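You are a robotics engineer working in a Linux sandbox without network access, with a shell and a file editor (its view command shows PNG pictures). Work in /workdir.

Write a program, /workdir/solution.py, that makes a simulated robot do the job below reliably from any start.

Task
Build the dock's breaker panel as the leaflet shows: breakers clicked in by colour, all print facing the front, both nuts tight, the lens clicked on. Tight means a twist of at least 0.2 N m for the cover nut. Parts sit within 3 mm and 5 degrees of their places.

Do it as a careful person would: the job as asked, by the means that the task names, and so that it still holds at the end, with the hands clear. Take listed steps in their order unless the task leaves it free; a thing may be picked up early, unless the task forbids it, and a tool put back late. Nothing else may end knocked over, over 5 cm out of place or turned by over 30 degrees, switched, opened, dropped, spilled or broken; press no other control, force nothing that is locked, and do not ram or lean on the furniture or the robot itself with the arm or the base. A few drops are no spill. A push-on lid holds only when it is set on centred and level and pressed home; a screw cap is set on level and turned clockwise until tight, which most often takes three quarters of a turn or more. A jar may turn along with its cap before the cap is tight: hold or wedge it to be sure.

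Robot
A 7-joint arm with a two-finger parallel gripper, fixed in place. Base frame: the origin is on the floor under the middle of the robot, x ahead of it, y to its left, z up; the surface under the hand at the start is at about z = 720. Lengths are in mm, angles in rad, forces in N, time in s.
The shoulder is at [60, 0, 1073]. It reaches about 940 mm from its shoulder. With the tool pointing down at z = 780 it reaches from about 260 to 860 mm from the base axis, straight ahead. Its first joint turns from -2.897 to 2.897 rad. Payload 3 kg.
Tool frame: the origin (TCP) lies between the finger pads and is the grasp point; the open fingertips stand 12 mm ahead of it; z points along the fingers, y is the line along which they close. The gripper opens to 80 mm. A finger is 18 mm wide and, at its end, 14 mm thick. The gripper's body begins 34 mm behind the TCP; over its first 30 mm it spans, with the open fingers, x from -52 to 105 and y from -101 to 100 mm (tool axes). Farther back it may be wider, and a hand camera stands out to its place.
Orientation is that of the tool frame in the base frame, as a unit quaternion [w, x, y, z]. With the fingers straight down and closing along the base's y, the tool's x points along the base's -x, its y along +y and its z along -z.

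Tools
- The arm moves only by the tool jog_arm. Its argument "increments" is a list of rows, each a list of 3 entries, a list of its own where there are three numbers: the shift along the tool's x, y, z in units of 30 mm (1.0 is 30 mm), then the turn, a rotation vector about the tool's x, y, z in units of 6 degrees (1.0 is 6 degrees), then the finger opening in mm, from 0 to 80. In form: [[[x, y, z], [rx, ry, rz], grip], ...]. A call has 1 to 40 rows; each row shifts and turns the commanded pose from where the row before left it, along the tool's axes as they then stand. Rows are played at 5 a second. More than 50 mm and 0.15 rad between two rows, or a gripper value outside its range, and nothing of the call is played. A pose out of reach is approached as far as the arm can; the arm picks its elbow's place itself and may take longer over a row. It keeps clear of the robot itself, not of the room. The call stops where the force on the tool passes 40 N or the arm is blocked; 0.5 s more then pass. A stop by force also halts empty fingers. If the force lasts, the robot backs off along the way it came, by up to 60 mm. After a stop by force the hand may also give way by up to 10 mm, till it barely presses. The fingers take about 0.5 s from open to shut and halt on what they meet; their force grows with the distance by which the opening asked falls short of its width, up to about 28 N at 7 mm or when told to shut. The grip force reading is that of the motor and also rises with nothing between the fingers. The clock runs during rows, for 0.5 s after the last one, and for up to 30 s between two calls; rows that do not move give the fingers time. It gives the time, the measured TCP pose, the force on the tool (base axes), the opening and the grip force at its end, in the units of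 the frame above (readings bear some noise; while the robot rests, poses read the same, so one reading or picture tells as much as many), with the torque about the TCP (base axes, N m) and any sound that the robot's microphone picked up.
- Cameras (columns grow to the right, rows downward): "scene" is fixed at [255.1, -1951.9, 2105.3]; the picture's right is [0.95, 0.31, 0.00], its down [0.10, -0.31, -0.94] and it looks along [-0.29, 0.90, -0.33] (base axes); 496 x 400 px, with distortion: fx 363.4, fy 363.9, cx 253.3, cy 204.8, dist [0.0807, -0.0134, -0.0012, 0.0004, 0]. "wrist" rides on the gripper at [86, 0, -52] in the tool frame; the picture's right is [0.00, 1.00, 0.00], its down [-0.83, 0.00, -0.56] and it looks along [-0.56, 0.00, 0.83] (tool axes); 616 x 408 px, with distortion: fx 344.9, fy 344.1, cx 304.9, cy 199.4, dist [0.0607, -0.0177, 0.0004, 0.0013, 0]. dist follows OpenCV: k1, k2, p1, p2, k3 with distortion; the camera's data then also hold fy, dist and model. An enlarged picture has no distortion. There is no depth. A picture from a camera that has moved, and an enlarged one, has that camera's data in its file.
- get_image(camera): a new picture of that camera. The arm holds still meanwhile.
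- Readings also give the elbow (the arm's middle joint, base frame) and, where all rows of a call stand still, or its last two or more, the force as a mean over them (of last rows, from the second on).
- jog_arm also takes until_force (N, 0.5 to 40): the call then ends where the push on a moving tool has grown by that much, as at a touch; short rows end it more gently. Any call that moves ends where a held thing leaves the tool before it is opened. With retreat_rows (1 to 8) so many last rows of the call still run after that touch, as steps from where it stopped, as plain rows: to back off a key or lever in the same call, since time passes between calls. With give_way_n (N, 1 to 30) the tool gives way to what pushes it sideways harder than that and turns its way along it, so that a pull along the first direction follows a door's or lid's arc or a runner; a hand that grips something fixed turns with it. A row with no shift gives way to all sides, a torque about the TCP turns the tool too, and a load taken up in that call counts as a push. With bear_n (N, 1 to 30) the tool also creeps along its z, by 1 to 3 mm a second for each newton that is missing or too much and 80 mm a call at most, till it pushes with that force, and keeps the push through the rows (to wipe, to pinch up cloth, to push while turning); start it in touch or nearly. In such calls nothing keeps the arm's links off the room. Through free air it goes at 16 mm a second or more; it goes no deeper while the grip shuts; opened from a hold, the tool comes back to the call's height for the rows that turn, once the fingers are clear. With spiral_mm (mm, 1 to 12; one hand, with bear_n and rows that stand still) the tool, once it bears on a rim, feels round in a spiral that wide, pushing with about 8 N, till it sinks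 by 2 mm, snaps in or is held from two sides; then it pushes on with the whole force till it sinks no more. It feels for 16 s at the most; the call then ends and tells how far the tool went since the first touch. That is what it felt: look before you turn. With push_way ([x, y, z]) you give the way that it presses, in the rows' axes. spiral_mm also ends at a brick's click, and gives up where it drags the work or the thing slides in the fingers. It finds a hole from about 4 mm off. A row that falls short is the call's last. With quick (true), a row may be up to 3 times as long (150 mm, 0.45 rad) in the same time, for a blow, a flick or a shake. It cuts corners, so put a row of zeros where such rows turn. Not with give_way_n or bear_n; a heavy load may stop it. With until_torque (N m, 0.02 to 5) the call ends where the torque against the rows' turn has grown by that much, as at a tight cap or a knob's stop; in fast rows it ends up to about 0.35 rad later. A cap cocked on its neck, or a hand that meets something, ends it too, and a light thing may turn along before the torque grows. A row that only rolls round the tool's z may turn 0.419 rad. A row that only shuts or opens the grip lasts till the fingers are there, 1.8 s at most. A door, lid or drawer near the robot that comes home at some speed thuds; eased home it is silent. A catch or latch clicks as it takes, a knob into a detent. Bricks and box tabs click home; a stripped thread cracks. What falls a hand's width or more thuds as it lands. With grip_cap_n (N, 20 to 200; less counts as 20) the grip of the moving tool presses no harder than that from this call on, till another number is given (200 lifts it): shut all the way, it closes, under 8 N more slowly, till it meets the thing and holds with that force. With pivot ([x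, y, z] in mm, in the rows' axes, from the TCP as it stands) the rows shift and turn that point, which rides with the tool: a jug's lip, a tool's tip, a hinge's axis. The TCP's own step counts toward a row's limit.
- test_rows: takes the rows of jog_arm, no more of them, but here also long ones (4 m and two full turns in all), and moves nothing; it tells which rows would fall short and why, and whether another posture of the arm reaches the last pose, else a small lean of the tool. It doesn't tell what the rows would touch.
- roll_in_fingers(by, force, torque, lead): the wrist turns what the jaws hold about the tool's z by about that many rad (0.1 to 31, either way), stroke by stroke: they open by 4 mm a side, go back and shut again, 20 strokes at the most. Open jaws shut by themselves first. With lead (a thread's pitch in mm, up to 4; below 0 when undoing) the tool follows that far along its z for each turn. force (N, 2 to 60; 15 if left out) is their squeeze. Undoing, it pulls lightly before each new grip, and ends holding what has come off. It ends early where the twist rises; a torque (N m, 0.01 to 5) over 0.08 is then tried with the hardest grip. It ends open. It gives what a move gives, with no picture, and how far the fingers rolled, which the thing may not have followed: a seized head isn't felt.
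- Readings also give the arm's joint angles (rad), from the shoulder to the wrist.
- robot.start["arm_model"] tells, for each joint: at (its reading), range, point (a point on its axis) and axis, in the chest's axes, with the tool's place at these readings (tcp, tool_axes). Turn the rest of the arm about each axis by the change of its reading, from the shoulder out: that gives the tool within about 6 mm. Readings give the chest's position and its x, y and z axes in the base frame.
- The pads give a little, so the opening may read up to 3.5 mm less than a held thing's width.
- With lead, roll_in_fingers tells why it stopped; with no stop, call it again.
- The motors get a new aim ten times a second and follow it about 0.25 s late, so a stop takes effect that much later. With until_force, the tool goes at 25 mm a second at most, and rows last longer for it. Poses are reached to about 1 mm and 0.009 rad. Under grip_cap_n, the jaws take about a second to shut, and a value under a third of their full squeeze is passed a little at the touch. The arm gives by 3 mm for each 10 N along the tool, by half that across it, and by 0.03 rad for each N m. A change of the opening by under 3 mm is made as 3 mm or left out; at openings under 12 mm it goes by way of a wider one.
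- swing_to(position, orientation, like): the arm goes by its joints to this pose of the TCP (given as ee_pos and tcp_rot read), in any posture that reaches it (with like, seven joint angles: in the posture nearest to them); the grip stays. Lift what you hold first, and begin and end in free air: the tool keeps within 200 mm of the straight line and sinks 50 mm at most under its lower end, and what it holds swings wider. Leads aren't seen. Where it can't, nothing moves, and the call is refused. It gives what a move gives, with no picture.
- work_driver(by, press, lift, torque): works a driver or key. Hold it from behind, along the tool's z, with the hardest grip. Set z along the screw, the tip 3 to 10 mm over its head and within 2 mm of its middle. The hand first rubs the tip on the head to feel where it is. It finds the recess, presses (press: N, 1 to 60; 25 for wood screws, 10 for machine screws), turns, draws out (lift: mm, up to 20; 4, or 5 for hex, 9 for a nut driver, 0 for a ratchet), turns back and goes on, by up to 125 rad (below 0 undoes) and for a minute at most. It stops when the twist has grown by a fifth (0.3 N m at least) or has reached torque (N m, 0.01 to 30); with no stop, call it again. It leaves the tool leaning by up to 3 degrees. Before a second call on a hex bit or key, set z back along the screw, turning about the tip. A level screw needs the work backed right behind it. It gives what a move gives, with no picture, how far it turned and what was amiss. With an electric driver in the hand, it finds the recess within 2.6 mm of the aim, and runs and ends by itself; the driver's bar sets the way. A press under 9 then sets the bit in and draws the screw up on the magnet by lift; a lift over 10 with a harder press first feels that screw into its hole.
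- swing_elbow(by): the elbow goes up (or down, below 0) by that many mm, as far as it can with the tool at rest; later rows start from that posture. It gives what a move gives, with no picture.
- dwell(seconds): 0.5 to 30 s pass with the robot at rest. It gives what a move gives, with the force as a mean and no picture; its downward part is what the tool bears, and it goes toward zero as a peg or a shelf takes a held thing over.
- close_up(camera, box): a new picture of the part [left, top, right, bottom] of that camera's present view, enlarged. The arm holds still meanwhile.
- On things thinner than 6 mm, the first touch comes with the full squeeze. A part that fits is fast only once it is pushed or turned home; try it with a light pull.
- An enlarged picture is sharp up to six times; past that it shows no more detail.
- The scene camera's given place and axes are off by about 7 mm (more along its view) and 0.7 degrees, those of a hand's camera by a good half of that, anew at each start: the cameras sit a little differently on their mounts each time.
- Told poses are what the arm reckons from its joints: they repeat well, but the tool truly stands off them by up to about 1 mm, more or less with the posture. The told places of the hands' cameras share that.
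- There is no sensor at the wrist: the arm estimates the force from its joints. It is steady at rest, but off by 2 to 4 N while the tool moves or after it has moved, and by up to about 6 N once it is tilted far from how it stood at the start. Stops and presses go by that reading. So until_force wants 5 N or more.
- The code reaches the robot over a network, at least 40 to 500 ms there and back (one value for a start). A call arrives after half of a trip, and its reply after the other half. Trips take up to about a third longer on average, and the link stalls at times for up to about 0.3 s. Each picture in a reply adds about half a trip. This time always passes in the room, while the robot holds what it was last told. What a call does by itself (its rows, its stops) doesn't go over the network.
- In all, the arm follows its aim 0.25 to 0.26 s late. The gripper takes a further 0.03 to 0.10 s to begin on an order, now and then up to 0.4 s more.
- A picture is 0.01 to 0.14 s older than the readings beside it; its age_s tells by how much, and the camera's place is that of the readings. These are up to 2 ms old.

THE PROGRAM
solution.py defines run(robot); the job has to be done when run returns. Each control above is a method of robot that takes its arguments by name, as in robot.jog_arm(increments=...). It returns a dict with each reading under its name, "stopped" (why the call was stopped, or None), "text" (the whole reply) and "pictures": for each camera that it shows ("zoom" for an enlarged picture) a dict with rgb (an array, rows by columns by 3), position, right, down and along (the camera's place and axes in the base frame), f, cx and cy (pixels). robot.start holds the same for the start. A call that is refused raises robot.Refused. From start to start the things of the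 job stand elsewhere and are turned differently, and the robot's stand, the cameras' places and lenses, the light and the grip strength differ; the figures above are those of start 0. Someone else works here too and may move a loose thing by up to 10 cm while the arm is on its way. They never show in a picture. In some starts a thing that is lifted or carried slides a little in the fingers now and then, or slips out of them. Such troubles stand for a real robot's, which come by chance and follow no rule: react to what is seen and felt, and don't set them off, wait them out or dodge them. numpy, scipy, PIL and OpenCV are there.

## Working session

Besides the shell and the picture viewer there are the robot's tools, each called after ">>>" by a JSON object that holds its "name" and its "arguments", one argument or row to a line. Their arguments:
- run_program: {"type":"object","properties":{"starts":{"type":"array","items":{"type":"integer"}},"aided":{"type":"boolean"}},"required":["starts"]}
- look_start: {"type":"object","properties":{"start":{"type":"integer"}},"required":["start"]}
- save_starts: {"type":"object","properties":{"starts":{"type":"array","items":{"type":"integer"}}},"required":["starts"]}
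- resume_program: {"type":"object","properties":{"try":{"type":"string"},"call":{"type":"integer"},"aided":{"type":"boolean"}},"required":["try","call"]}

Start 0 reads:
t: 0.0
ee_pos: [9.4, 491.9, 1009.5]
tcp_rot: [0.0, 0.0, 1.0, 0.0]
ft_force: [0.0, 0.0, 0.0]
wrist_torque: [0.0, 0.0, 0.0]
opening: 80.0
finger_force: 0.0
joint angles: [0.878, -0.115, 0.787, 2.334, 0.105, 0.894, 1.595]
elbow: [28.9, 54.1, 1394.0]
chest position: [0.0, -0.1, 1072.8]
chest axes: [[1.0, -0.0002, 0.0], [0.0002, 1.0, 0.0], [0.0, 0.0, 1.0]]
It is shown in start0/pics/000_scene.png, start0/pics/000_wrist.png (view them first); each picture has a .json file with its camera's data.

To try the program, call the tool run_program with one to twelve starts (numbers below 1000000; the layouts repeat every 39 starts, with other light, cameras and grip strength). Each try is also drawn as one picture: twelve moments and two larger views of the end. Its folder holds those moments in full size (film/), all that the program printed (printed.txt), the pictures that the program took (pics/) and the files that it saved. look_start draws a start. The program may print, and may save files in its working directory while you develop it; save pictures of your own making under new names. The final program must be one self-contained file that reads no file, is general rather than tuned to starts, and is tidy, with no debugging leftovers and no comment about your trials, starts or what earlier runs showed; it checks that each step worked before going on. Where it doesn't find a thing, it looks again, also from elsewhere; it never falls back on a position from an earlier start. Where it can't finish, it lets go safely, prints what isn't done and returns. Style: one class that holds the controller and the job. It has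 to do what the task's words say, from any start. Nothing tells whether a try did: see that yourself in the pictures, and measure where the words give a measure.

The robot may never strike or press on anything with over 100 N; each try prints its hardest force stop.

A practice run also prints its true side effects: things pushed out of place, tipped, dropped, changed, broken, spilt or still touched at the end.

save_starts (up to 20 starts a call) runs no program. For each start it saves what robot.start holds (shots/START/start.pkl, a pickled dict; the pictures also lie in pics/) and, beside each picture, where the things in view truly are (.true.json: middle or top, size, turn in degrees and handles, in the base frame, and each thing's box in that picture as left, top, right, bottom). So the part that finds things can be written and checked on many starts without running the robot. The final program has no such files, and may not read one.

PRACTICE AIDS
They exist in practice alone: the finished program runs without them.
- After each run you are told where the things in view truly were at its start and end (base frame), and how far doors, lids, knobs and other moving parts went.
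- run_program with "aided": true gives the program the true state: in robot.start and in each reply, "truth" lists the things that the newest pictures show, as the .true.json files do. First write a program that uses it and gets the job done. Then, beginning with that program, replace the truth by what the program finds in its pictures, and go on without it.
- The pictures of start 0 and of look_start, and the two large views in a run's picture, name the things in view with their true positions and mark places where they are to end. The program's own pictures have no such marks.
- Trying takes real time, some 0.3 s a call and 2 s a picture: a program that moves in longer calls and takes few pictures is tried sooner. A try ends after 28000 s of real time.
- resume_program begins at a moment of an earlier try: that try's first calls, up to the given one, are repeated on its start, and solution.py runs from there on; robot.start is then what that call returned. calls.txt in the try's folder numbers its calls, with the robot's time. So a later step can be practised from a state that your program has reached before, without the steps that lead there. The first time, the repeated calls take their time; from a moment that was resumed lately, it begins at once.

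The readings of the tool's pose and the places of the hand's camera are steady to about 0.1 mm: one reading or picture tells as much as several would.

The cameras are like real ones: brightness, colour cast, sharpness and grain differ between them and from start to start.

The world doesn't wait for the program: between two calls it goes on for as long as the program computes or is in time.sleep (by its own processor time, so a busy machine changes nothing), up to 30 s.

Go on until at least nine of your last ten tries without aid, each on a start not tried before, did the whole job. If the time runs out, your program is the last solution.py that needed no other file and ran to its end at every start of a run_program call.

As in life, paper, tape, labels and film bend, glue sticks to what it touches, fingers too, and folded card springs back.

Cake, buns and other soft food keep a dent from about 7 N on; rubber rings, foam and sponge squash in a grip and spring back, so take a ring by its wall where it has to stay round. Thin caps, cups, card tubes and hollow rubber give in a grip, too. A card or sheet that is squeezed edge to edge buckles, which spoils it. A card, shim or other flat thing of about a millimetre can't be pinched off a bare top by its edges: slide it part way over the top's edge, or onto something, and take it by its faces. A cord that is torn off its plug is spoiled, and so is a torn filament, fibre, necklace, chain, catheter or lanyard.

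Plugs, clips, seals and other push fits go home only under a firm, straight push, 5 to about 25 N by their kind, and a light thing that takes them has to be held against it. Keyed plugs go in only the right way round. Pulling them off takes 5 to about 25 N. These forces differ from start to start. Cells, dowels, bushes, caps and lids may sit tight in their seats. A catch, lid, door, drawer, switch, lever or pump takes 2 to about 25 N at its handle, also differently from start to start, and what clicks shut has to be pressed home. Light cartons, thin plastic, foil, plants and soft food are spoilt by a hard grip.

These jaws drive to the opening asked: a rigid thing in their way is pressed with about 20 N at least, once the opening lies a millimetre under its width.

```bash
cd /workdir; ls -laR . | head -50; cat start0/pics/*.json; nproc; python -V
```

```text
.:
total 16
drwxr-xr-x  4 agent agent 4096 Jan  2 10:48 .
drwxr-xr-x 22 root  root  4096 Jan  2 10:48 ..
drwxr-xr-x  2 agent agent 4096 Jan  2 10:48 pics
drwxr-xr-x  3 agent agent 4096 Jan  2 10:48 start0

./pics:
total 8
drwxr-xr-x 2 agent agent 4096 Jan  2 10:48 .
drwxr-xr-x 4 agent agent 4096 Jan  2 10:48 ..

./start0:
total 12
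drwxr-xr-x 3 agent agent 4096 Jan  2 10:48 .
drwxr-xr-x 4 agent agent 4096 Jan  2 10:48 ..
drwxr-xr-x 2 agent agent 4096 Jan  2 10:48 pics

./start0/pics:
total 648
drwxr-xr-x 2 agent agent   4096 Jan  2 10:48 .
drwxr-xr-x 3 agent agent   4096 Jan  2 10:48 ..
-rw-r--r-- 1 agent agent    276 Jan  1  1970 000_scene.json
-rw-r--r-- 1 agent agent 333924 Jan  1  1970 000_scene.png
-rw-r--r-- 1 agent agent    273 Jan  1  1970 000_wrist.json
-rw-r--r-- 1 agent agent 308695 Jan  1  1970 000_wrist.png
{"position": [255.1, -1951.9, 2105.3], "right": [0.9499, 0.3124, 0.0], "down": [0.1032, -0.3139, -0.9438], "along": [-0.2949, 0.8966, -0.3304], "f": 363.4, "cx": 253.3, "cy": 204.8, "fy": 363.9, "dist": [0.0807, -0.0134, -0.0012, 0.0004, 0], "model": "radial", "age_s": 0.082}{"position": [-78.0, 491.9, 1062.3], "right": [0.0024, 1.0, -0.0006], "down": [0.8268, -0.0017, 0.5624], "along": [0.5624, -0.0018, -0.8268], "f": 344.9, "cx": 304.9, "cy": 199.4, "fy": 344.1, "dist": [0.0607, -0.0177, 0.0004, 0.0013, 0], "model": "radial", "age_s": 0.045}2
Python 3.13.15
```

View /workdir/start0/pics/000_scene.png

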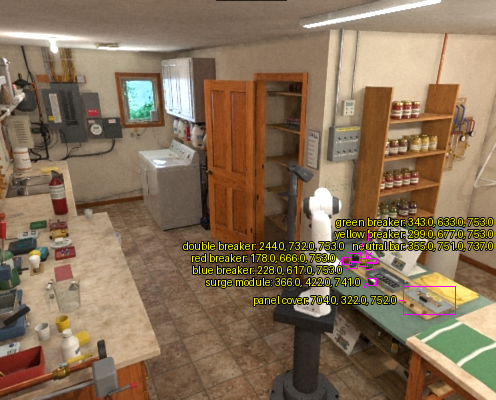

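View /workdir/start0/pics/000_wrist.png

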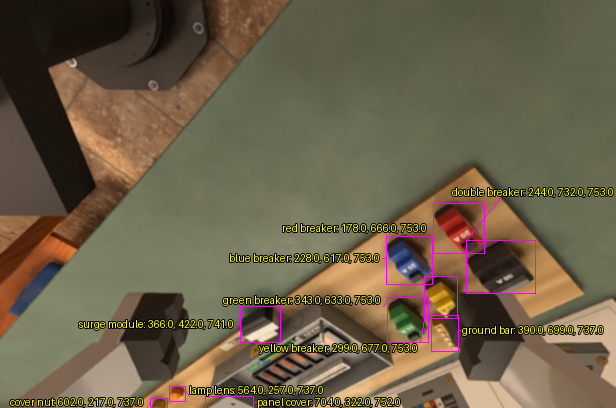

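>>> {"name": "save_starts", "arguments": {
  "starts": [0,1,2,3,4,5,6,7,8,9,10,11,12,13,14,15,16,17,18,19]
}}

```text
shots/0: start.pkl, pics/000_scene.true.json, pics/000_wrist.true.json
shots/1: start.pkl, pics/000_scene.true.json, pics/000_wrist.true.json
shots/2: start.pkl, pics/000_scene.true.json, pics/000_wrist.true.json
shots/3: start.pkl, pics/000_scene.true.json, pics/000_wrist.true.json
shots/4: start.pkl, pics/000_scene.true.json, pics/000_wrist.true.json
shots/5: start.pkl, pics/000_scene.true.json, pics/000_wrist.true.json
shots/6: start.pkl, pics/000_scene.true.json, pics/000_wrist.true.json
shots/7: start.pkl, pics/000_scene.true.json, pics/000_wrist.true.json
shots/8: start.pkl, pics/000_scene.true.json, pics/000_wrist.true.json
shots/9: start.pkl, pics/000_scene.true.json, pics/000_wrist.true.json
shots/10: start.pkl, pics/000_scene.true.json, pics/000_wrist.true.json
shots/11: start.pkl, pics/000_scene.true.json, pics/000_wrist.true.json
shots/12: start.pkl, pics/000_scene.true.json, pics/000_wrist.true.json
shots/13: start.pkl, pics/000_scene.true.json, pics/000_wrist.true.json
shots/14: start.pkl, pics/000_scene.true.json, pics/000_wrist.true.json
shots/15: start.pkl, pics/000_scene.true.json, pics/000_wrist.true.json
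shots/16: start.pkl, pics/000_scene.true.json, pics/000_wrist.true.json
shots/17: start.pkl, pics/000_scene.true.json, pics/000_wrist.true.json
shots/18: start.pkl, pics/000_scene.true.json, pics/000_wrist.true.json
shots/19: start.pkl, pics/000_scene.true.json, pics/000_wrist.true.json
```

>>> {"name": "look_start", "arguments": {
  "start": 1
}}

```text
t: 0.0
ee_pos: [56.3, 399.7, 984.3]
tcp_rot: [0.0, 0.001, 1.0, 0.0]
ft_force: [0.0, 0.0, 0.0]
wrist_torque: [0.0, 0.0, 0.0]
opening: 79.9
finger_force: 0.1
joint angles: [1.197, -0.347, 0.393, 2.658, 0.18, 0.813, 1.445]
elbow: [17.9, -22.0, 1396.1]
chest position: [0.1, 0.1, 1073.0]
chest axes: [[1.0, -0.0002, 0.0], [0.0002, 1.0, 0.0], [0.0, 0.0, 1.0]]
pictures: runs/002_start1/pics/000_scene.png, runs/002_start1/pics/000_wrist.png
```

```bash
cd /workdir; cat shots/0/pics/*.true.json; echo; python -c "
import pickle
d=pickle.load(open('shots/0/start.pkl','rb'))
for k,v in d.items():
    if k=='pictures':
        for c,p in v.items(): print(c,{a:(b if a!='rgb' else b.shape) for a,b in p.items()})
    else: print(k,repr(v))
"; ls shots/0/pics runs/002_start1
```

```text
{"time_s": 0.0, "things": [{"name": "neutral bar", "centre": [355.0, 751.0, 737.0], "size": [100.0, 12.0, 16.0], "yaw": -127.0, "tilt": 0, "foot_top_z": [729.0, 745.0], "box": [367, 258, 376, 263]}, {"name": "ground bar", "centre": [390.0, 699.0, 737.0], "size": [70.0, 12.0, 16.0], "yaw": 34.0, "tilt": 0, "foot_top_z": [729.0, 745.0]}, {"name": "panel cover", "centre": [704.0, 322.0, 752.0], "size": [250.0, 160.0, 26.0], "yaw": -45.0, "tilt": 0, "foot_top_z": [739.0, 765.0], "box": [403, 286, 455, 314]}, {"name": "double breaker", "centre": [244.0, 732.0, 753.0], "size": [50.0, 54.0, 49.0], "yaw": -45.0, "tilt": 0, "foot_top_z": [729.0, 778.0], "box":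 [351, 253, 361, 262]}, {"name": "surge module", "centre": [366.0, 422.0, 741.0], "size": [24.0, 54.0, 42.0], "yaw": -128.0, "tilt": 90, "foot_top_z": [729.0, 753.0], "box": [367, 278, 376, 285]}, {"name": "red breaker", "centre": [178.0, 666.0, 753.0], "size": [24.0, 54.0, 49.0], "yaw": -45.0, "tilt": 0, "foot_top_z": [729.0, 778.0], "box": [342, 257, 351, 264]}, {"name": "yellow breaker", "centre": [299.0, 677.0, 753.0], "size": [24.0, 54.0, 49.0], "yaw": -45.0, "tilt": 0, "foot_top_z": [729.0, 778.0], "box": [359, 258, 367, 266]}, {"name": "blue breaker", "centre": [228.0, 617.0, 753.0], "size": [24.0, 54.0, 49.0], "yaw": -45.0, "tilt": 0, "foot_top_z": [729.0, 778.0], "box": [349, 261, 357, 268]}, {"name": "green breaker", "centre": [343.0, 633.0, 753.0], "size": [24.0, 54.0, 49.0], "yaw": -45.0, "tilt": 0, "foot_top_z": [729.0, 778.0], "box": [365, 262, 373, 269]}, {"name": "cover nut", "centre": [602.0, 217.0, 737.0], "size": [26.0, 25.0, 16.0], "yaw": 92.0, "tilt": 0, "foot_top_z": [729.0, 745.0]}, {"name": "lamp lens", "centre": [564.0, 257.0, 737.0], "size": [24.0, 24.0, 17.0], "yaw": 134.0, "tilt": 0, "foot_top_z": [729.0, 746.0]}]}{"time_s": 0.0, "things": [{"name": "neutral bar", "centre": [355.0, 751.0, 737.0], "size": [100.0, 12.0, 16.0], "yaw": -127.0, "tilt": 0, "foot_top_z": [729.0, 745.0]}, {"name": "ground bar", "centre": [390.0, 699.0, 737.0], "size": [70.0, 12.0, 16.0], "yaw": 34.0, "tilt": 0, "foot_top_z": [729.0, 745.0], "box": [431, 315, 458, 351]}, {"name": "panel cover", "centre": [704.0, 322.0, 752.0], "size": [250.0, 160.0, 26.0], "yaw": -45.0, "tilt": 0, "foot_top_z": [739.0, 765.0], "box": [205, 396, 253, 409]}, {"name": "double breaker", "centre": [244.0, 732.0, 753.0], "size": [50.0, 54.0, 49.0], "yaw": -45.0, "tilt": 0, "foot_top_z": [729.0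, 778.0], "box": [466, 240, 535, 293]}, {"name": "surge module", "centre": [366.0, 422.0, 741.0], "size": [24.0, 54.0, 42.0], "yaw": -128.0, "tilt": 90, "foot_top_z": [729.0, 753.0], "box": [240, 306, 280, 342]}, {"name": "red breaker", "centre": [178.0, 666.0, 753.0], "size": [24.0, 54.0, 49.0], "yaw": -45.0, "tilt": 0, "foot_top_z": [729.0, 778.0], "box": [433, 203, 484, 253]}, {"name": "yellow breaker", "centre": [299.0, 677.0, 753.0], "size": [24.0, 54.0, 49.0], "yaw": -45.0, "tilt": 0, "foot_top_z": [729.0, 778.0], "box": [424, 276, 457, 318]}, {"name": "blue breaker", "centre": [228.0, 617.0, 753.0], "size": [24.0, 54.0, 49.0], "yaw": -45.0, "tilt": 0, "foot_top_z": [729.0, 778.0], "box": [386, 236, 432, 284]}, {"name": "green breaker", "centre": [343.0, 633.0, 753.0], "size": [24.0, 54.0, 49.0], "yaw": -45.0, "tilt": 0, "foot_top_z": [729.0, 778.0], "box": [387, 297, 428, 342]}, {"name": "cover nut", "centre": [602.0, 217.0, 737.0], "size": [26.0, 25.0, 16.0], "yaw": 92.0, "tilt": 0, "foot_top_z": [729.0, 745.0], "box": [150, 398, 167, 410]}, {"name": "lamp lens", "centre": [564.0, 257.0, 737.0], "size": [24.0, 24.0, 17.0], "yaw": 134.0, "tilt": 0, "foot_top_z": [729.0, 746.0], "box": [169, 386, 185, 401]}]}
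stopped None
text 't: 0.0\nee_pos: [9.4, 491.9, 1009.5]\ntcp_rot: [0.0, 0.0, 1.0, 0.0]\nft_force: [0.0, 0.0, 0.0]\nwrist_torque: [0.0, 0.0, 0.0]\nopening: 80.0\nfinger_force: 0.0\njoint angles: [0.878, -0.115, 0.787, 2.334, 0.105, 0.894, 1.595]\nelbow: [28.9, 54.1, 1394.0]\nchest position: [0.0, -0.1, 1072.8]\nchest axes: [[1.0, -0.0002, 0.0], [0.0002, 1.0, 0.0], [0.0, 0.0, 1.0]]'
t 0.0
ee_pos [9.4, 491.9, 1009.5]
tcp_rot [0.0, 0.0, 1.0, 0.0]
ft_force [0.0, 0.0, 0.0]
wrist_torque [0.0, 0.0, 0.0]
opening 80.0
finger_force 0.0
joint angles [0.878, -0.115, 0.787, 2.334, 0.105, 0.894, 1.595]
elbow [28.9, 54.1, 1394.0]
chest position [0.0, -0.1, 1072.8]
chest axes [[1.0, -0.0002, 0.0], [0.0002, 1.0, 0.0], [0.0, 0.0, 1.0]]
scene {'position': array([  255.1, -1951.9,  2105.3]), 'right': array([0.9499, 0.3124, 0.    ]), 'down': array([ 0.1032, -0.3139, -0.9438]), 'along': array([-0.2949,  0.8966, -0.3304]), 'f': 363.4, 'cx': 253.3, 'cy': 204.8, 'fy': 363.9, 'dist': array([ 0.0807, -0.0134, -0.0012,  0.0004,  0.    ]), 'model': 'radial', 'age_s': 0.082, 'rgb': (400, 496, 3)}
wrist {'position': array([ -78. ,  491.9, 1062.3]), 'right': array([ 2.4e-03,  1.0e+00, -6.0e-04]), 'down': array([ 0.8268, -0.0017,  0.5624]), 'along': array([ 0.5624, -0.0018, -0.8268]), 'f': 344.9, 'cx': 304.9, 'cy': 199.4, 'fy': 344.1, 'dist': array([ 0.0607, -0.0177,  0.0004,  0.0013,  0.    ]), 'model': 'radial', 'age_s': 0.045, 'rgb': (408, 616, 3)}
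arm_model {'at': [0.87808, -0.11589, 0.78679, 2.33368, 0.10542, 0.89308, 1.59558], 'range': [[-2.86234, 2.86234], [-1.72788, 1.72788], [-2.86234, 2.86234], [0.10472, 3.03687], [-2.86234, 2.86234], [-0.57596, 3.12414], [-3.64774, 2.07694]], 'point': [[60.0, 0.0, 0.0], [60.0, 0.0, 0.0], [36.7, -28.1, 313.9], [28.7, 53.7, 320.6], [11.4, 403.9, 143.6], [11.4, 403.9, 143.6], [9.2, 491.8, 36.6]], 'axis': [[0.0, 0.0, 1.0], [-0.7696, 0.6386, 0.0], [-0.0738, -0.089, 0.9933], [-0.9925, -0.0904, -0.0819], [-0.0192, 0.7785, -0.6274], [-0.9997, -0.0246, 0.0], [0.0, -0.0005, -1.0]], 'slides': [False, False, False, False, False, False, False], 'tcp': [9.2, 491.8, -63.4], 'tool_axes': [[-1.0, 0.0002, 0.0], [0.0002, 1.0, -0.0005], [0.0, -0.0005, -1.0]]}
runs/002_start1:
pics

shots/0/pics:
000_scene.json
000_scene.png
000_scene.true.json
000_wrist.json
000_wrist.png
000_wrist.true.json
```

View /workdir/runs/002_start1/pics/000_wrist.png

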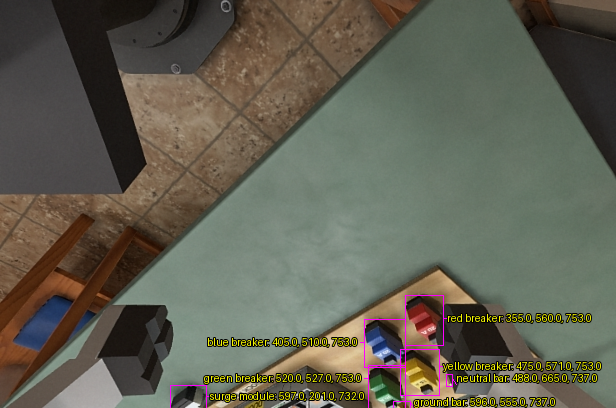

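View /workdir/runs/002_start1/pics/000_scene.png

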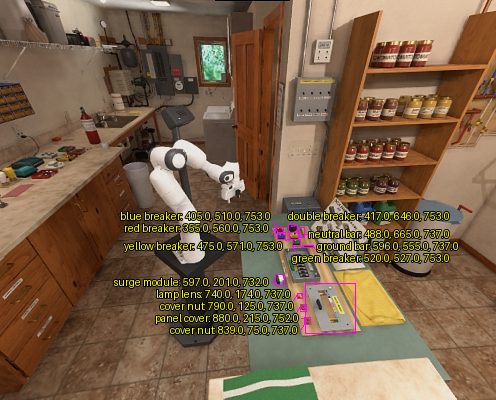

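```bash
cd /workdir; cat > tab.py <<'E'
import json,pickle,sys,numpy as np
for s in map(int,sys.argv[1:]):
    d=pickle.load(open(f'shots/{s}/start.pkl','rb'))
    print('==',s,d['ee_pos'],d['tcp_rot'],d['joint angles'],'scene',d['pictures']['scene']['position'],d['pictures']['scene']['rgb'].shape,d['pictures']['wrist']['rgb'].shape,d['pictures']['wrist']['f'])
    seen={}
    for c in ['scene','wrist']:
        for t in json.load(open(f'shots/{s}/pics/000_{c}.true.json'))['things']:
            seen[(t['name'],tuple(t['centre']))]=t
    for k in sorted(seen):
        t=seen[k]; print('   ',t['name'],t['centre'],t['size'],t['yaw'],t['tilt'],t['foot_top_z'],{a:b for a,b in t.items() if a not in('name','centre','size','yaw','tilt','foot_top_z','box')})
E
python tab.py 0 1 2 3 4 5 6 7 8 9 10 11
```

```text
== 0 [9.4, 491.9, 1009.5] [0.0, 0.0, 1.0, 0.0] [0.878, -0.115, 0.787, 2.334, 0.105, 0.894, 1.595] scene [  255.1 -1951.9  2105.3] (400, 496, 3) (408, 616, 3) 344.9
    blue breaker [228.0, 617.0, 753.0] [24.0, 54.0, 49.0] -45.0 0 [729.0, 778.0] {}
    cover nut [602.0, 217.0, 737.0] [26.0, 25.0, 16.0] 92.0 0 [729.0, 745.0] {}
    double breaker [244.0, 732.0, 753.0] [50.0, 54.0, 49.0] -45.0 0 [729.0, 778.0] {}
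    green breaker [343.0, 633.0, 753.0] [24.0, 54.0, 49.0] -45.0 0 [729.0, 778.0] {}
    ground bar [390.0, 699.0, 737.0] [70.0, 12.0, 16.0] 34.0 0 [729.0, 745.0] {}
    lamp lens [564.0, 257.0, 737.0] [24.0, 24.0, 17.0] 134.0 0 [729.0, 746.0] {}
    neutral bar [355.0, 751.0, 737.0] [100.0, 12.0, 16.0] -127.0 0 [729.0, 745.0] {}
    panel cover [704.0, 322.0, 752.0] [250.0, 160.0, 26.0] -45.0 0 [739.0, 765.0] {}
    red breaker [178.0, 666.0, 753.0] [24.0, 54.0, 49.0] -45.0 0 [729.0, 778.0] {}
    surge module [366.0, 422.0, 741.0] [24.0, 54.0, 42.0] -128.0 90 [729.0, 753.0] {}
    yellow breaker [299.0, 677.0, 753.0] [24.0, 54.0, 49.0] -45.0 0 [729.0, 778.0] {}
== 1 [56.3, 399.7, 984.3] [0.0, 0.001, 1.0, 0.0] [1.197, -0.347, 0.393, 2.658, 0.18, 0.813, 1.445] scene [1035.2 -599.3 1825.9] (400, 496, 3) (408, 616, 3) 344.9
    blue breaker [405.0, 510.0, 753.0] [24.0, 54.0, 49.0] -45.0 0 [729.0, 778.0] {}
    cover nut [790.0, 125.0, 737.0] [26.0, 25.0, 16.0] -45.0 0 [729.0, 745.0] {}
    cover nut [839.0, 75.0, 737.0] [26.0, 25.0, 16.0] -45.0 0 [729.0, 745.0] {}
    double breaker [417.0, 646.0, 753.0] [50.0, 54.0, 49.0] -5.0 0 [729.0, 778.0] {}
    green breaker [520.0, 527.0, 753.0] [24.0, 54.0, 49.0] -45.0 0 [729.0, 778.0] {}
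    ground bar [596.0, 555.0, 737.0] [70.0, 12.0, 16.0] 40.0 0 [729.0, 745.0] {}
    lamp lens [740.0, 174.0, 737.0] [24.0, 24.0, 17.0] -45.0 0 [729.0, 746.0] {}
    neutral bar [488.0, 665.0, 737.0] [100.0, 12.0, 16.0] -45.0 0 [729.0, 745.0] {}
    panel cover [880.0, 215.0, 752.0] [250.0, 160.0, 26.0] -45.0 0 [739.0, 765.0] {}
    red breaker [355.0, 560.0, 753.0] [24.0, 54.0, 49.0] -45.0 0 [729.0, 778.0] {}
    surge module [597.0, 201.0, 732.0] [24.0, 54.0, 42.0] -132.0 90 [720.0, 744.0] {}
    yellow breaker [475.0, 571.0, 753.0] [24.0, 54.0, 49.0] -45.0 0 [729.0, 778.0] {}
== 2 [375.1, 415.1, 1018.0] [0.0, 0.0, 1.0, -0.001] [0.918, -0.017, 0.005, 2.234, 0.0, 0.927, 0.922] scene [ 789.  -693.7 2000.5] (400, 496, 3) (408, 616, 3) 344.9
    blue breaker [334.0, 581.0, 753.0] [24.0, 54.0, 49.0] -45.0 0 [729.0, 778.0] {}
    cover nut [719.0, 196.0, 737.0] [26.0, 25.0, 16.0] -45.0 0 [729.0, 745.0] {}
    cover nut [744.0, 151.0, 737.0] [26.0, 25.0, 16.0] -110.0 0 [729.0, 745.0] {}
    dock panel case [569.0, 442.0, 756.0] [250.0, 160.0, 53.0] -45.0 0 [729.0, 782.0] {}
    dock panel parts board [598.0, 456.0, 729.0] [800.0, 284.0, 19.0] -45.0 0 [720.0, 739.0] {}
    double breaker [350.0, 696.0, 753.0] [50.0, 54.0, 49.0] -45.0 0 [729.0, 778.0] {}
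    green breaker [459.0, 584.0, 741.0] [24.0, 54.0, 49.0] 56.0 90 [729.0, 753.0] {}
    ground bar [541.0, 678.0, 737.0] [70.0, 12.0, 16.0] -166.0 0 [729.0, 745.0] {}
    lamp lens [670.0, 245.0, 737.0] [24.0, 24.0, 17.0] -45.0 0 [729.0, 746.0] {}
    panel cover [810.0, 286.0, 752.0] [250.0, 160.0, 26.0] -45.0 0 [739.0, 765.0] {}
    red breaker [278.0, 618.0, 741.0] [24.0, 54.0, 49.0] -104.0 90 [729.0, 753.0] {}
    surge module [329.0, 459.0, 732.0] [24.0, 54.0, 42.0] -150.0 90 [720.0, 744.0] {}
    yellow breaker [405.0, 642.0, 753.0] [24.0, 54.0, 49.0] -45.0 0 [729.0, 778.0] {}
== 3 [433.0, 83.2, 984.7] [0.0, 0.0, 1.0, 0.0] [0.204, -0.38, 0.016, 2.712, 0.009, 0.81, 0.213] scene [ -158.3 -1471.8  1939.6] (400, 496, 3) (408, 616, 3) 344.9
    blue breaker [647.0, 125.0, 753.0] [24.0, 54.0, 49.0] -90.0 0 [729.0, 778.0] {}
    cover nut [632.0, -495.0, 737.0] [26.0, 25.0, 16.0] -144.0 0 [729.0, 745.0] {}
    cover nut [648.0, -403.0, 737.0] [26.0, 25.0, 16.0] -168.0 0 [729.0, 745.0] {}
    dock panel case [715.0, -140.0, 756.0] [250.0, 160.0, 53.0] -90.0 0 [729.0, 782.0] {}
    double breaker [740.0, 195.0, 753.0] [50.0, 54.0, 49.0] -90.0 0 [729.0, 778.0] {}
    green breaker [740.0, 55.0, 753.0] [24.0, 54.0, 49.0] -90.0 0 [729.0, 778.0] {}
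    ground bar [850.0, 53.0, 737.0] [70.0, 12.0, 16.0] 31.0 0 [729.0, 745.0] {}
    lamp lens [647.0, -350.0, 737.0] [24.0, 24.0, 17.0] -90.0 0 [729.0, 746.0] {}
    neutral bar [832.0, 135.0, 737.0] [100.0, 12.0, 16.0] 48.0 0 [729.0, 745.0] {}
    panel cover [775.0, -420.0, 752.0] [250.0, 160.0, 26.0] -90.0 0 [739.0, 765.0] {}
    red breaker [647.0, 195.0, 753.0] [24.0, 54.0, 49.0] -90.0 0 [729.0, 778.0] {}
    surge module [619.0, 35.0, 741.0] [24.0, 54.0, 42.0] 105.0 90 [729.0, 753.0] {}
    yellow breaker [728.0, 125.0, 741.0] [24.0, 54.0, 49.0] 165.0 90 [729.0, 753.0] {}
== 4 [431.2, 356.5, 968.3] [0.0, -0.001, 1.0, 0.0] [0.763, 0.04, 0.002, 2.307, 0.0, 0.794, 0.764] scene [ 399.1 -494.6 1274.2] (400, 496, 3) (408, 616, 3) 344.9
    blue breaker [539.0, 241.0, 741.0] [24.0, 54.0, 49.0] -115.0 90 [729.0, 753.0] {}
    cover nut [545.0, -371.0, 737.0] [26.0, 25.0, 16.0] 119.0 0 [729.0, 745.0] {}
    cover nut [547.0, -320.0, 737.0] [26.0, 25.0, 16.0] -90.0 0 [729.0, 745.0] {}
    double breaker [640.0, 295.0, 753.0] [50.0, 54.0, 49.0] -90.0 0 [729.0, 778.0] {}
    green breaker [640.0, 155.0, 753.0] [24.0, 54.0, 49.0] -90.0 0 [729.0, 778.0] {}
    ground bar [734.0, 149.0, 737.0] [70.0, 12.0, 16.0] -130.0 0 [729.0, 745.0] {}
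    lamp lens [547.0, -250.0, 737.0] [24.0, 24.0, 17.0] -90.0 0 [729.0, 746.0] {}
    neutral bar [727.0, 307.0, 737.0] [100.0, 12.0, 16.0] -145.0 0 [729.0, 745.0] {}
    panel cover [675.0, -320.0, 752.0] [250.0, 160.0, 26.0] -90.0 0 [739.0, 765.0] {}
    red breaker [547.0, 295.0, 753.0] [24.0, 54.0, 49.0] -90.0 0 [729.0, 778.0] {}
    surge module [482.0, 141.0, 737.0] [24.0, 54.0, 42.0] 157.0 97 [718.0, 755.0] {}
    yellow breaker [640.0, 218.0, 753.0] [24.0, 54.0, 49.0] -90.0 0 [729.0, 778.0] {}
== 5 [36.7, 542.5, 1005.9] [0.0, 0.001, 1.0, 0.0] [1.607, 0.059, 0.005, 2.173, 0.0, 0.909, 1.614] scene [ 397.   648.9 1432.9] (400, 496, 3) (408, 616, 3) 344.9
    blue breaker [334.0, 510.0, 753.0] [24.0, 54.0, 49.0] -45.0 0 [729.0, 778.0] {}
    cover nut [719.0, 125.0, 737.0] [26.0, 25.0, 16.0] -45.0 0 [729.0, 745.0] {}
    cover nut [769.0, 75.0, 737.0] [26.0, 25.0, 16.0] -45.0 0 [729.0, 745.0] {}
    double breaker [351.0, 649.0, 753.0] [50.0, 54.0, 49.0] -11.0 0 [729.0, 778.0] {}
    green breaker [449.0, 527.0, 753.0] [24.0, 54.0, 49.0] -45.0 0 [729.0, 778.0] {}
    ground bar [541.0, 631.0, 737.0] [70.0, 12.0, 16.0] 127.0 0 [729.0, 745.0] {}
    lamp lens [678.0, 162.0, 737.0] [24.0, 24.0, 17.0] -65.0 0 [729.0, 746.0] {}
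    neutral bar [460.0, 619.0, 737.0] [100.0, 12.0, 16.0] -46.0 0 [729.0, 745.0] {}
    panel cover [810.0, 215.0, 752.0] [250.0, 160.0, 26.0] -45.0 0 [739.0, 765.0] {}
    red breaker [284.0, 560.0, 753.0] [24.0, 54.0, 49.0] -45.0 0 [729.0, 778.0] {}
    surge module [383.0, 461.0, 750.0] [24.0, 54.0, 42.0] -45.0 0 [729.0, 771.0] {}
    yellow breaker [405.0, 571.0, 753.0] [24.0, 54.0, 49.0] -45.0 0 [729.0, 778.0] {}
== 6 [426.5, 231.7, 981.5] [0.0, 0.0, 1.0, 0.0] [0.557, -0.213, 0.007, 2.562, 0.002, 0.792, 0.562] scene [ -247.4 -1378.4  1896.3] (400, 496, 3) (408, 616, 3) 344.9
    blue breaker [497.0, 225.0, 753.0] [24.0, 54.0, 49.0] -90.0 0 [729.0, 778.0] {}
    cover nut [497.0, -390.0, 737.0] [26.0, 25.0, 16.0] -90.0 0 [729.0, 745.0] {}
    cover nut [497.0, -320.0, 737.0] [26.0, 25.0, 16.0] -90.0 0 [729.0, 745.0] {}
    dock panel case [565.0, -40.0, 756.0] [250.0, 160.0, 53.0] -90.0 0 [729.0, 782.0] {}
    dock panel parts board [595.0, -50.0, 729.0] [800.0, 284.0, 19.0] -90.0 0 [720.0, 739.0] {}
    double breaker [590.0, 295.0, 753.0] [50.0, 54.0, 49.0] -90.0 0 [729.0, 778.0] {}
    green breaker [590.0, 155.0, 753.0] [24.0, 54.0, 49.0] -90.0 0 [729.0, 778.0] {}
    ground bar [699.0, 3.0, 737.0] [70.0, 12.0, 16.0] 135.0 0 [729.0, 745.0] {}
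    lamp lens [517.0, -239.0, 737.0] [24.0, 24.0, 17.0] -1.0 0 [729.0, 746.0] {}
    neutral bar [661.0, 304.0, 737.0] [100.0, 12.0, 16.0] -114.0 0 [729.0, 745.0] {}
    panel cover [625.0, -320.0, 752.0] [250.0, 160.0, 26.0] -90.0 0 [739.0, 765.0] {}
    red breaker [497.0, 295.0, 753.0] [24.0, 54.0, 49.0] -90.0 0 [729.0, 778.0] {}
    surge module [457.0, 102.0, 741.0] [24.0, 54.0, 42.0] 170.0 90 [729.0, 753.0] {}
    yellow breaker [590.0, 218.0, 753.0] [24.0, 54.0, 49.0] -90.0 0 [729.0, 778.0] {}
== 7 [392.8, 399.3, 1008.4] [0.0, 0.0, 1.0, 0.0] [0.869, -0.009, 0.007, 2.251, 0.0, 0.899, 0.876] scene [ -622.1 -1353.3  2186.6] (400, 496, 3) (408, 616, 3) 344.9
    blue breaker [497.0, 175.0, 753.0] [24.0, 54.0, 49.0] -90.0 0 [729.0, 778.0] {}
    cover nut [478.0, -433.0, 737.0] [26.0, 25.0, 16.0] 6.0 0 [729.0, 745.0] {}
    cover nut [497.0, -370.0, 737.0] [26.0, 25.0, 16.0] -90.0 0 [729.0, 745.0] {}
    double breaker [590.0, 245.0, 753.0] [50.0, 54.0, 49.0] -90.0 0 [729.0, 778.0] {}
    green breaker [590.0, 105.0, 753.0] [24.0, 54.0, 49.0] -90.0 0 [729.0, 778.0] {}
    ground bar [706.0, -38.0, 737.0] [70.0, 12.0, 16.0] 122.0 0 [729.0, 745.0] {}
    neutral bar [670.0, 198.0, 737.0] [100.0, 12.0, 16.0] 83.0 0 [729.0, 745.0] {}
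    panel cover [625.0, -370.0, 752.0] [250.0, 160.0, 26.0] -90.0 0 [739.0, 765.0] {}
    red breaker [497.0, 245.0, 753.0] [24.0, 54.0, 49.0] -90.0 0 [729.0, 778.0] {}
    surge module [467.0, 103.0, 741.0] [24.0, 54.0, 42.0] -51.0 90 [729.0, 753.0] {}
    yellow breaker [590.0, 168.0, 753.0] [24.0, 54.0, 49.0] -90.0 0 [729.0, 778.0] {}
== 8 [419.8, -243.1, 988.3] [0.0, 0.0, 1.0, 0.0] [0.227, -0.321, -0.822, 2.541, -0.314, 0.848, -0.36] scene [ 224.   644.4 1435.8] (400, 496, 3) (408, 616, 3) 344.9
    blue breaker [547.0, 125.0, 753.0] [24.0, 54.0, 49.0] -90.0 0 [729.0, 778.0] {}
    cover nut [547.0, -490.0, 737.0] [26.0, 25.0, 16.0] -90.0 0 [729.0, 745.0] {}
    cover nut [547.0, -420.0, 737.0] [26.0, 25.0, 16.0] -90.0 0 [729.0, 745.0] {}
    dock panel case [615.0, -140.0, 756.0] [250.0, 160.0, 53.0] -90.0 0 [729.0, 782.0] {}
    dock panel parts board [645.0, -150.0, 729.0] [800.0, 284.0, 19.0] -90.0 0 [720.0, 739.0] {}
    double breaker [640.0, 195.0, 753.0] [50.0, 54.0, 49.0] -90.0 0 [729.0, 778.0] {}
    green breaker [640.0, 55.0, 753.0] [24.0, 54.0, 49.0] -90.0 0 [729.0, 778.0] {}
    ground bar [715.0, 50.0, 737.0] [70.0, 12.0, 16.0] -90.0 0 [729.0, 745.0] {}
    lamp lens [547.0, -350.0, 737.0] [24.0, 24.0, 17.0] -90.0 0 [729.0, 746.0] {}
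    neutral bar [707.0, 244.0, 737.0] [100.0, 12.0, 16.0] 2.0 0 [729.0, 745.0] {}
    panel cover [675.0, -420.0, 752.0] [250.0, 160.0, 26.0] -90.0 0 [739.0, 765.0] {}
    red breaker [547.0, 195.0, 753.0] [24.0, 54.0, 49.0] -90.0 0 [729.0, 778.0] {}
    surge module [528.0, 58.0, 741.0] [24.0, 54.0, 42.0] -135.0 90 [729.0, 753.0] {}
    yellow breaker [640.0, 118.0, 753.0] [24.0, 54.0, 49.0] -90.0 0 [729.0, 778.0] {}
== 9 [511.9, 63.4, 991.4] [0.0, -0.001, 1.0, 0.0] [0.138, -0.162, 0.002, 2.478, 0.0, 0.826, 0.14] scene [-1102.7 -1725.2  2261.2] (400, 496, 3) (408, 616, 3) 344.9
    blue breaker [497.0, 125.0, 753.0] [24.0, 54.0, 49.0] -90.0 0 [729.0, 778.0] {}
    dock panel case [565.0, -140.0, 756.0] [250.0, 160.0, 53.0] -90.0 0 [729.0, 782.0] {}
    dock panel leaflet [861.0, 35.0, 853.0] [420.0, 193.0, 265.0] -92.0 0 [720.0, 985.0] {}
    dock panel parts board [595.0, -150.0, 729.0] [800.0, 284.0, 19.0] -90.0 0 [720.0, 739.0] {}
    double breaker [590.0, 195.0, 753.0] [50.0, 54.0, 49.0] -90.0 0 [729.0, 778.0] {}
    green breaker [590.0, 55.0, 753.0] [24.0, 54.0, 49.0] -90.0 0 [729.0, 778.0] {}
    ground bar [694.0, 36.0, 737.0] [70.0, 12.0, 16.0] -27.0 0 [729.0, 745.0] {}
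    neutral bar [665.0, 175.0, 737.0] [100.0, 12.0, 16.0] -90.0 0 [729.0, 745.0] {}
    panel cover [625.0, -420.0, 752.0] [250.0, 160.0, 26.0] -90.0 0 [739.0, 765.0] {}
    red breaker [497.0, 195.0, 753.0] [24.0, 54.0, 49.0] -90.0 0 [729.0, 778.0] {}
    surge module [427.0, 49.0, 737.0] [24.0, 54.0, 42.0] -154.0 90 [720.0, 754.0] {}
    yellow breaker [598.0, 132.0, 741.0] [24.0, 54.0, 49.0] -133.0 90 [729.0, 753.0] {}
== 10 [462.4, -12.8, 1039.3] [-0.001, 0.0, 1.0, 0.0] [0.002, -0.403, -0.033, 2.578, -0.016, 0.969, -0.019] scene [   75.  -1393.8  2237.1] (400, 496, 3) (408, 616, 3) 344.9
    blue breaker [547.0, 125.0, 753.0] [24.0, 54.0, 49.0] -90.0 0 [729.0, 778.0] {}
    cover nut [547.0, -490.0, 737.0] [26.0, 25.0, 16.0] -90.0 0 [729.0, 745.0] {}
    dock panel case [615.0, -140.0, 756.0] [250.0, 160.0, 53.0] -90.0 0 [729.0, 782.0] {}
    dock panel parts board [645.0, -150.0, 729.0] [800.0, 284.0, 19.0] -90.0 0 [720.0, 739.0] {}
    double breaker [640.0, 195.0, 753.0] [50.0, 54.0, 49.0] -90.0 0 [729.0, 778.0] {}
    green breaker [640.0, 55.0, 753.0] [24.0, 54.0, 49.0] -90.0 0 [729.0, 778.0] {}
    ground bar [746.0, 35.0, 737.0] [70.0, 12.0, 16.0] -49.0 0 [729.0, 745.0] {}
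    lamp lens [547.0, -350.0, 737.0] [24.0, 24.0, 17.0] -90.0 0 [729.0, 746.0] {}
    neutral bar [714.0, 220.0, 737.0] [100.0, 12.0, 16.0] -65.0 0 [729.0, 745.0] {}
    panel cover [675.0, -420.0, 752.0] [250.0, 160.0, 26.0] -90.0 0 [739.0, 765.0] {}
    red breaker [547.0, 195.0, 753.0] [24.0, 54.0, 49.0] -90.0 0 [729.0, 778.0] {}
    surge module [535.0, 33.0, 741.0] [24.0, 54.0, 42.0] 173.0 90 [729.0, 753.0] {}
    yellow breaker [640.0, 118.0, 753.0] [24.0, 54.0, 49.0] -90.0 0 [729.0, 778.0] {}
== 11 [-18.5, 380.7, 1077.0] [0.002, -0.001, 1.0, 0.001] [1.21, -0.572, 0.517, 2.543, 0.297, 1.124, 1.524] scene [  458.6 -2543.7  2036.7] (400, 496, 3) (408, 616, 3) 344.9
    blue breaker [298.0, 546.0, 753.0] [24.0, 54.0, 49.0] -45.0 0 [729.0, 778.0] {}
    cover nut [684.0, 161.0, 737.0] [26.0, 25.0, 16.0] -45.0 0 [729.0, 745.0] {}
    cover nut [733.0, 111.0, 737.0] [26.0, 25.0, 16.0] -45.0 0 [729.0, 745.0] {}
    double breaker [315.0, 661.0, 753.0] [50.0, 54.0, 49.0] -45.0 0 [729.0, 778.0] {}
    green breaker [414.0, 562.0, 753.0] [24.0, 54.0, 49.0] -45.0 0 [729.0, 778.0] {}
    ground bar [470.0, 612.0, 737.0] [70.0, 12.0, 16.0] -45.0 0 [729.0, 745.0] {}
    lamp lens [641.0, 190.0, 737.0] [24.0, 24.0, 17.0] -65.0 0 [729.0, 746.0] {}
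    neutral bar [368.0, 723.0, 737.0] [100.0, 12.0, 16.0] 146.0 0 [729.0, 745.0] {}
    panel cover [774.0, 251.0, 752.0] [250.0, 160.0, 26.0] -45.0 0 [739.0, 765.0] {}
    red breaker [256.0, 591.0, 741.0] [24.0, 54.0, 49.0] -1.0 90 [729.0, 753.0] {}
    surge module [331.0, 454.0, 741.0] [24.0, 54.0, 42.0] -166.0 90 [729.0, 753.0] {}
    yellow breaker [369.0, 607.0, 753.0] [24.0, 54.0, 49.0] -45.0 0 [729.0, 778.0] {}
```

>>> {"name": "save_starts", "arguments": {
  "starts": [20,21,22,23,24,25,26,27,28,29,30,31,32,33,34,35,36,37,38]
}}

```text
shots/20: start.pkl, pics/000_scene.true.json, pics/000_wrist.true.json
shots/21: start.pkl, pics/000_scene.true.json, pics/000_wrist.true.json
shots/22: start.pkl, pics/000_scene.true.json, pics/000_wrist.true.json
shots/23: start.pkl, pics/000_scene.true.json, pics/000_wrist.true.json
shots/24: start.pkl, pics/000_scene.true.json, pics/000_wrist.true.json
shots/25: start.pkl, pics/000_scene.true.json, pics/000_wrist.true.json
shots/26: start.pkl, pics/000_scene.true.json, pics/000_wrist.true.json
shots/27: start.pkl, pics/000_scene.true.json, pics/000_wrist.true.json
shots/28: start.pkl, pics/000_scene.true.json, pics/000_wrist.true.json
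shots/29: start.pkl, pics/000_scene.true.json, pics/000_wrist.true.json
shots/30: start.pkl, pics/000_scene.true.json, pics/000_wrist.true.json
shots/31: start.pkl, pics/000_scene.true.json, pics/000_wrist.true.json
shots/32: start.pkl, pics/000_scene.true.json, pics/000_wrist.true.json
shots/33: start.pkl, pics/000_scene.true.json, pics/000_wrist.true.json
shots/34: start.pkl, pics/000_scene.true.json, pics/000_wrist.true.json
shots/35: start.pkl, pics/000_scene.true.json, pics/000_wrist.true.json
shots/36: start.pkl, pics/000_scene.true.json, pics/000_wrist.true.json
shots/37: start.pkl, pics/000_scene.true.json, pics/000_wrist.true.json
shots/38: start.pkl, pics/000_scene.true.json, pics/000_wrist.true.json
```

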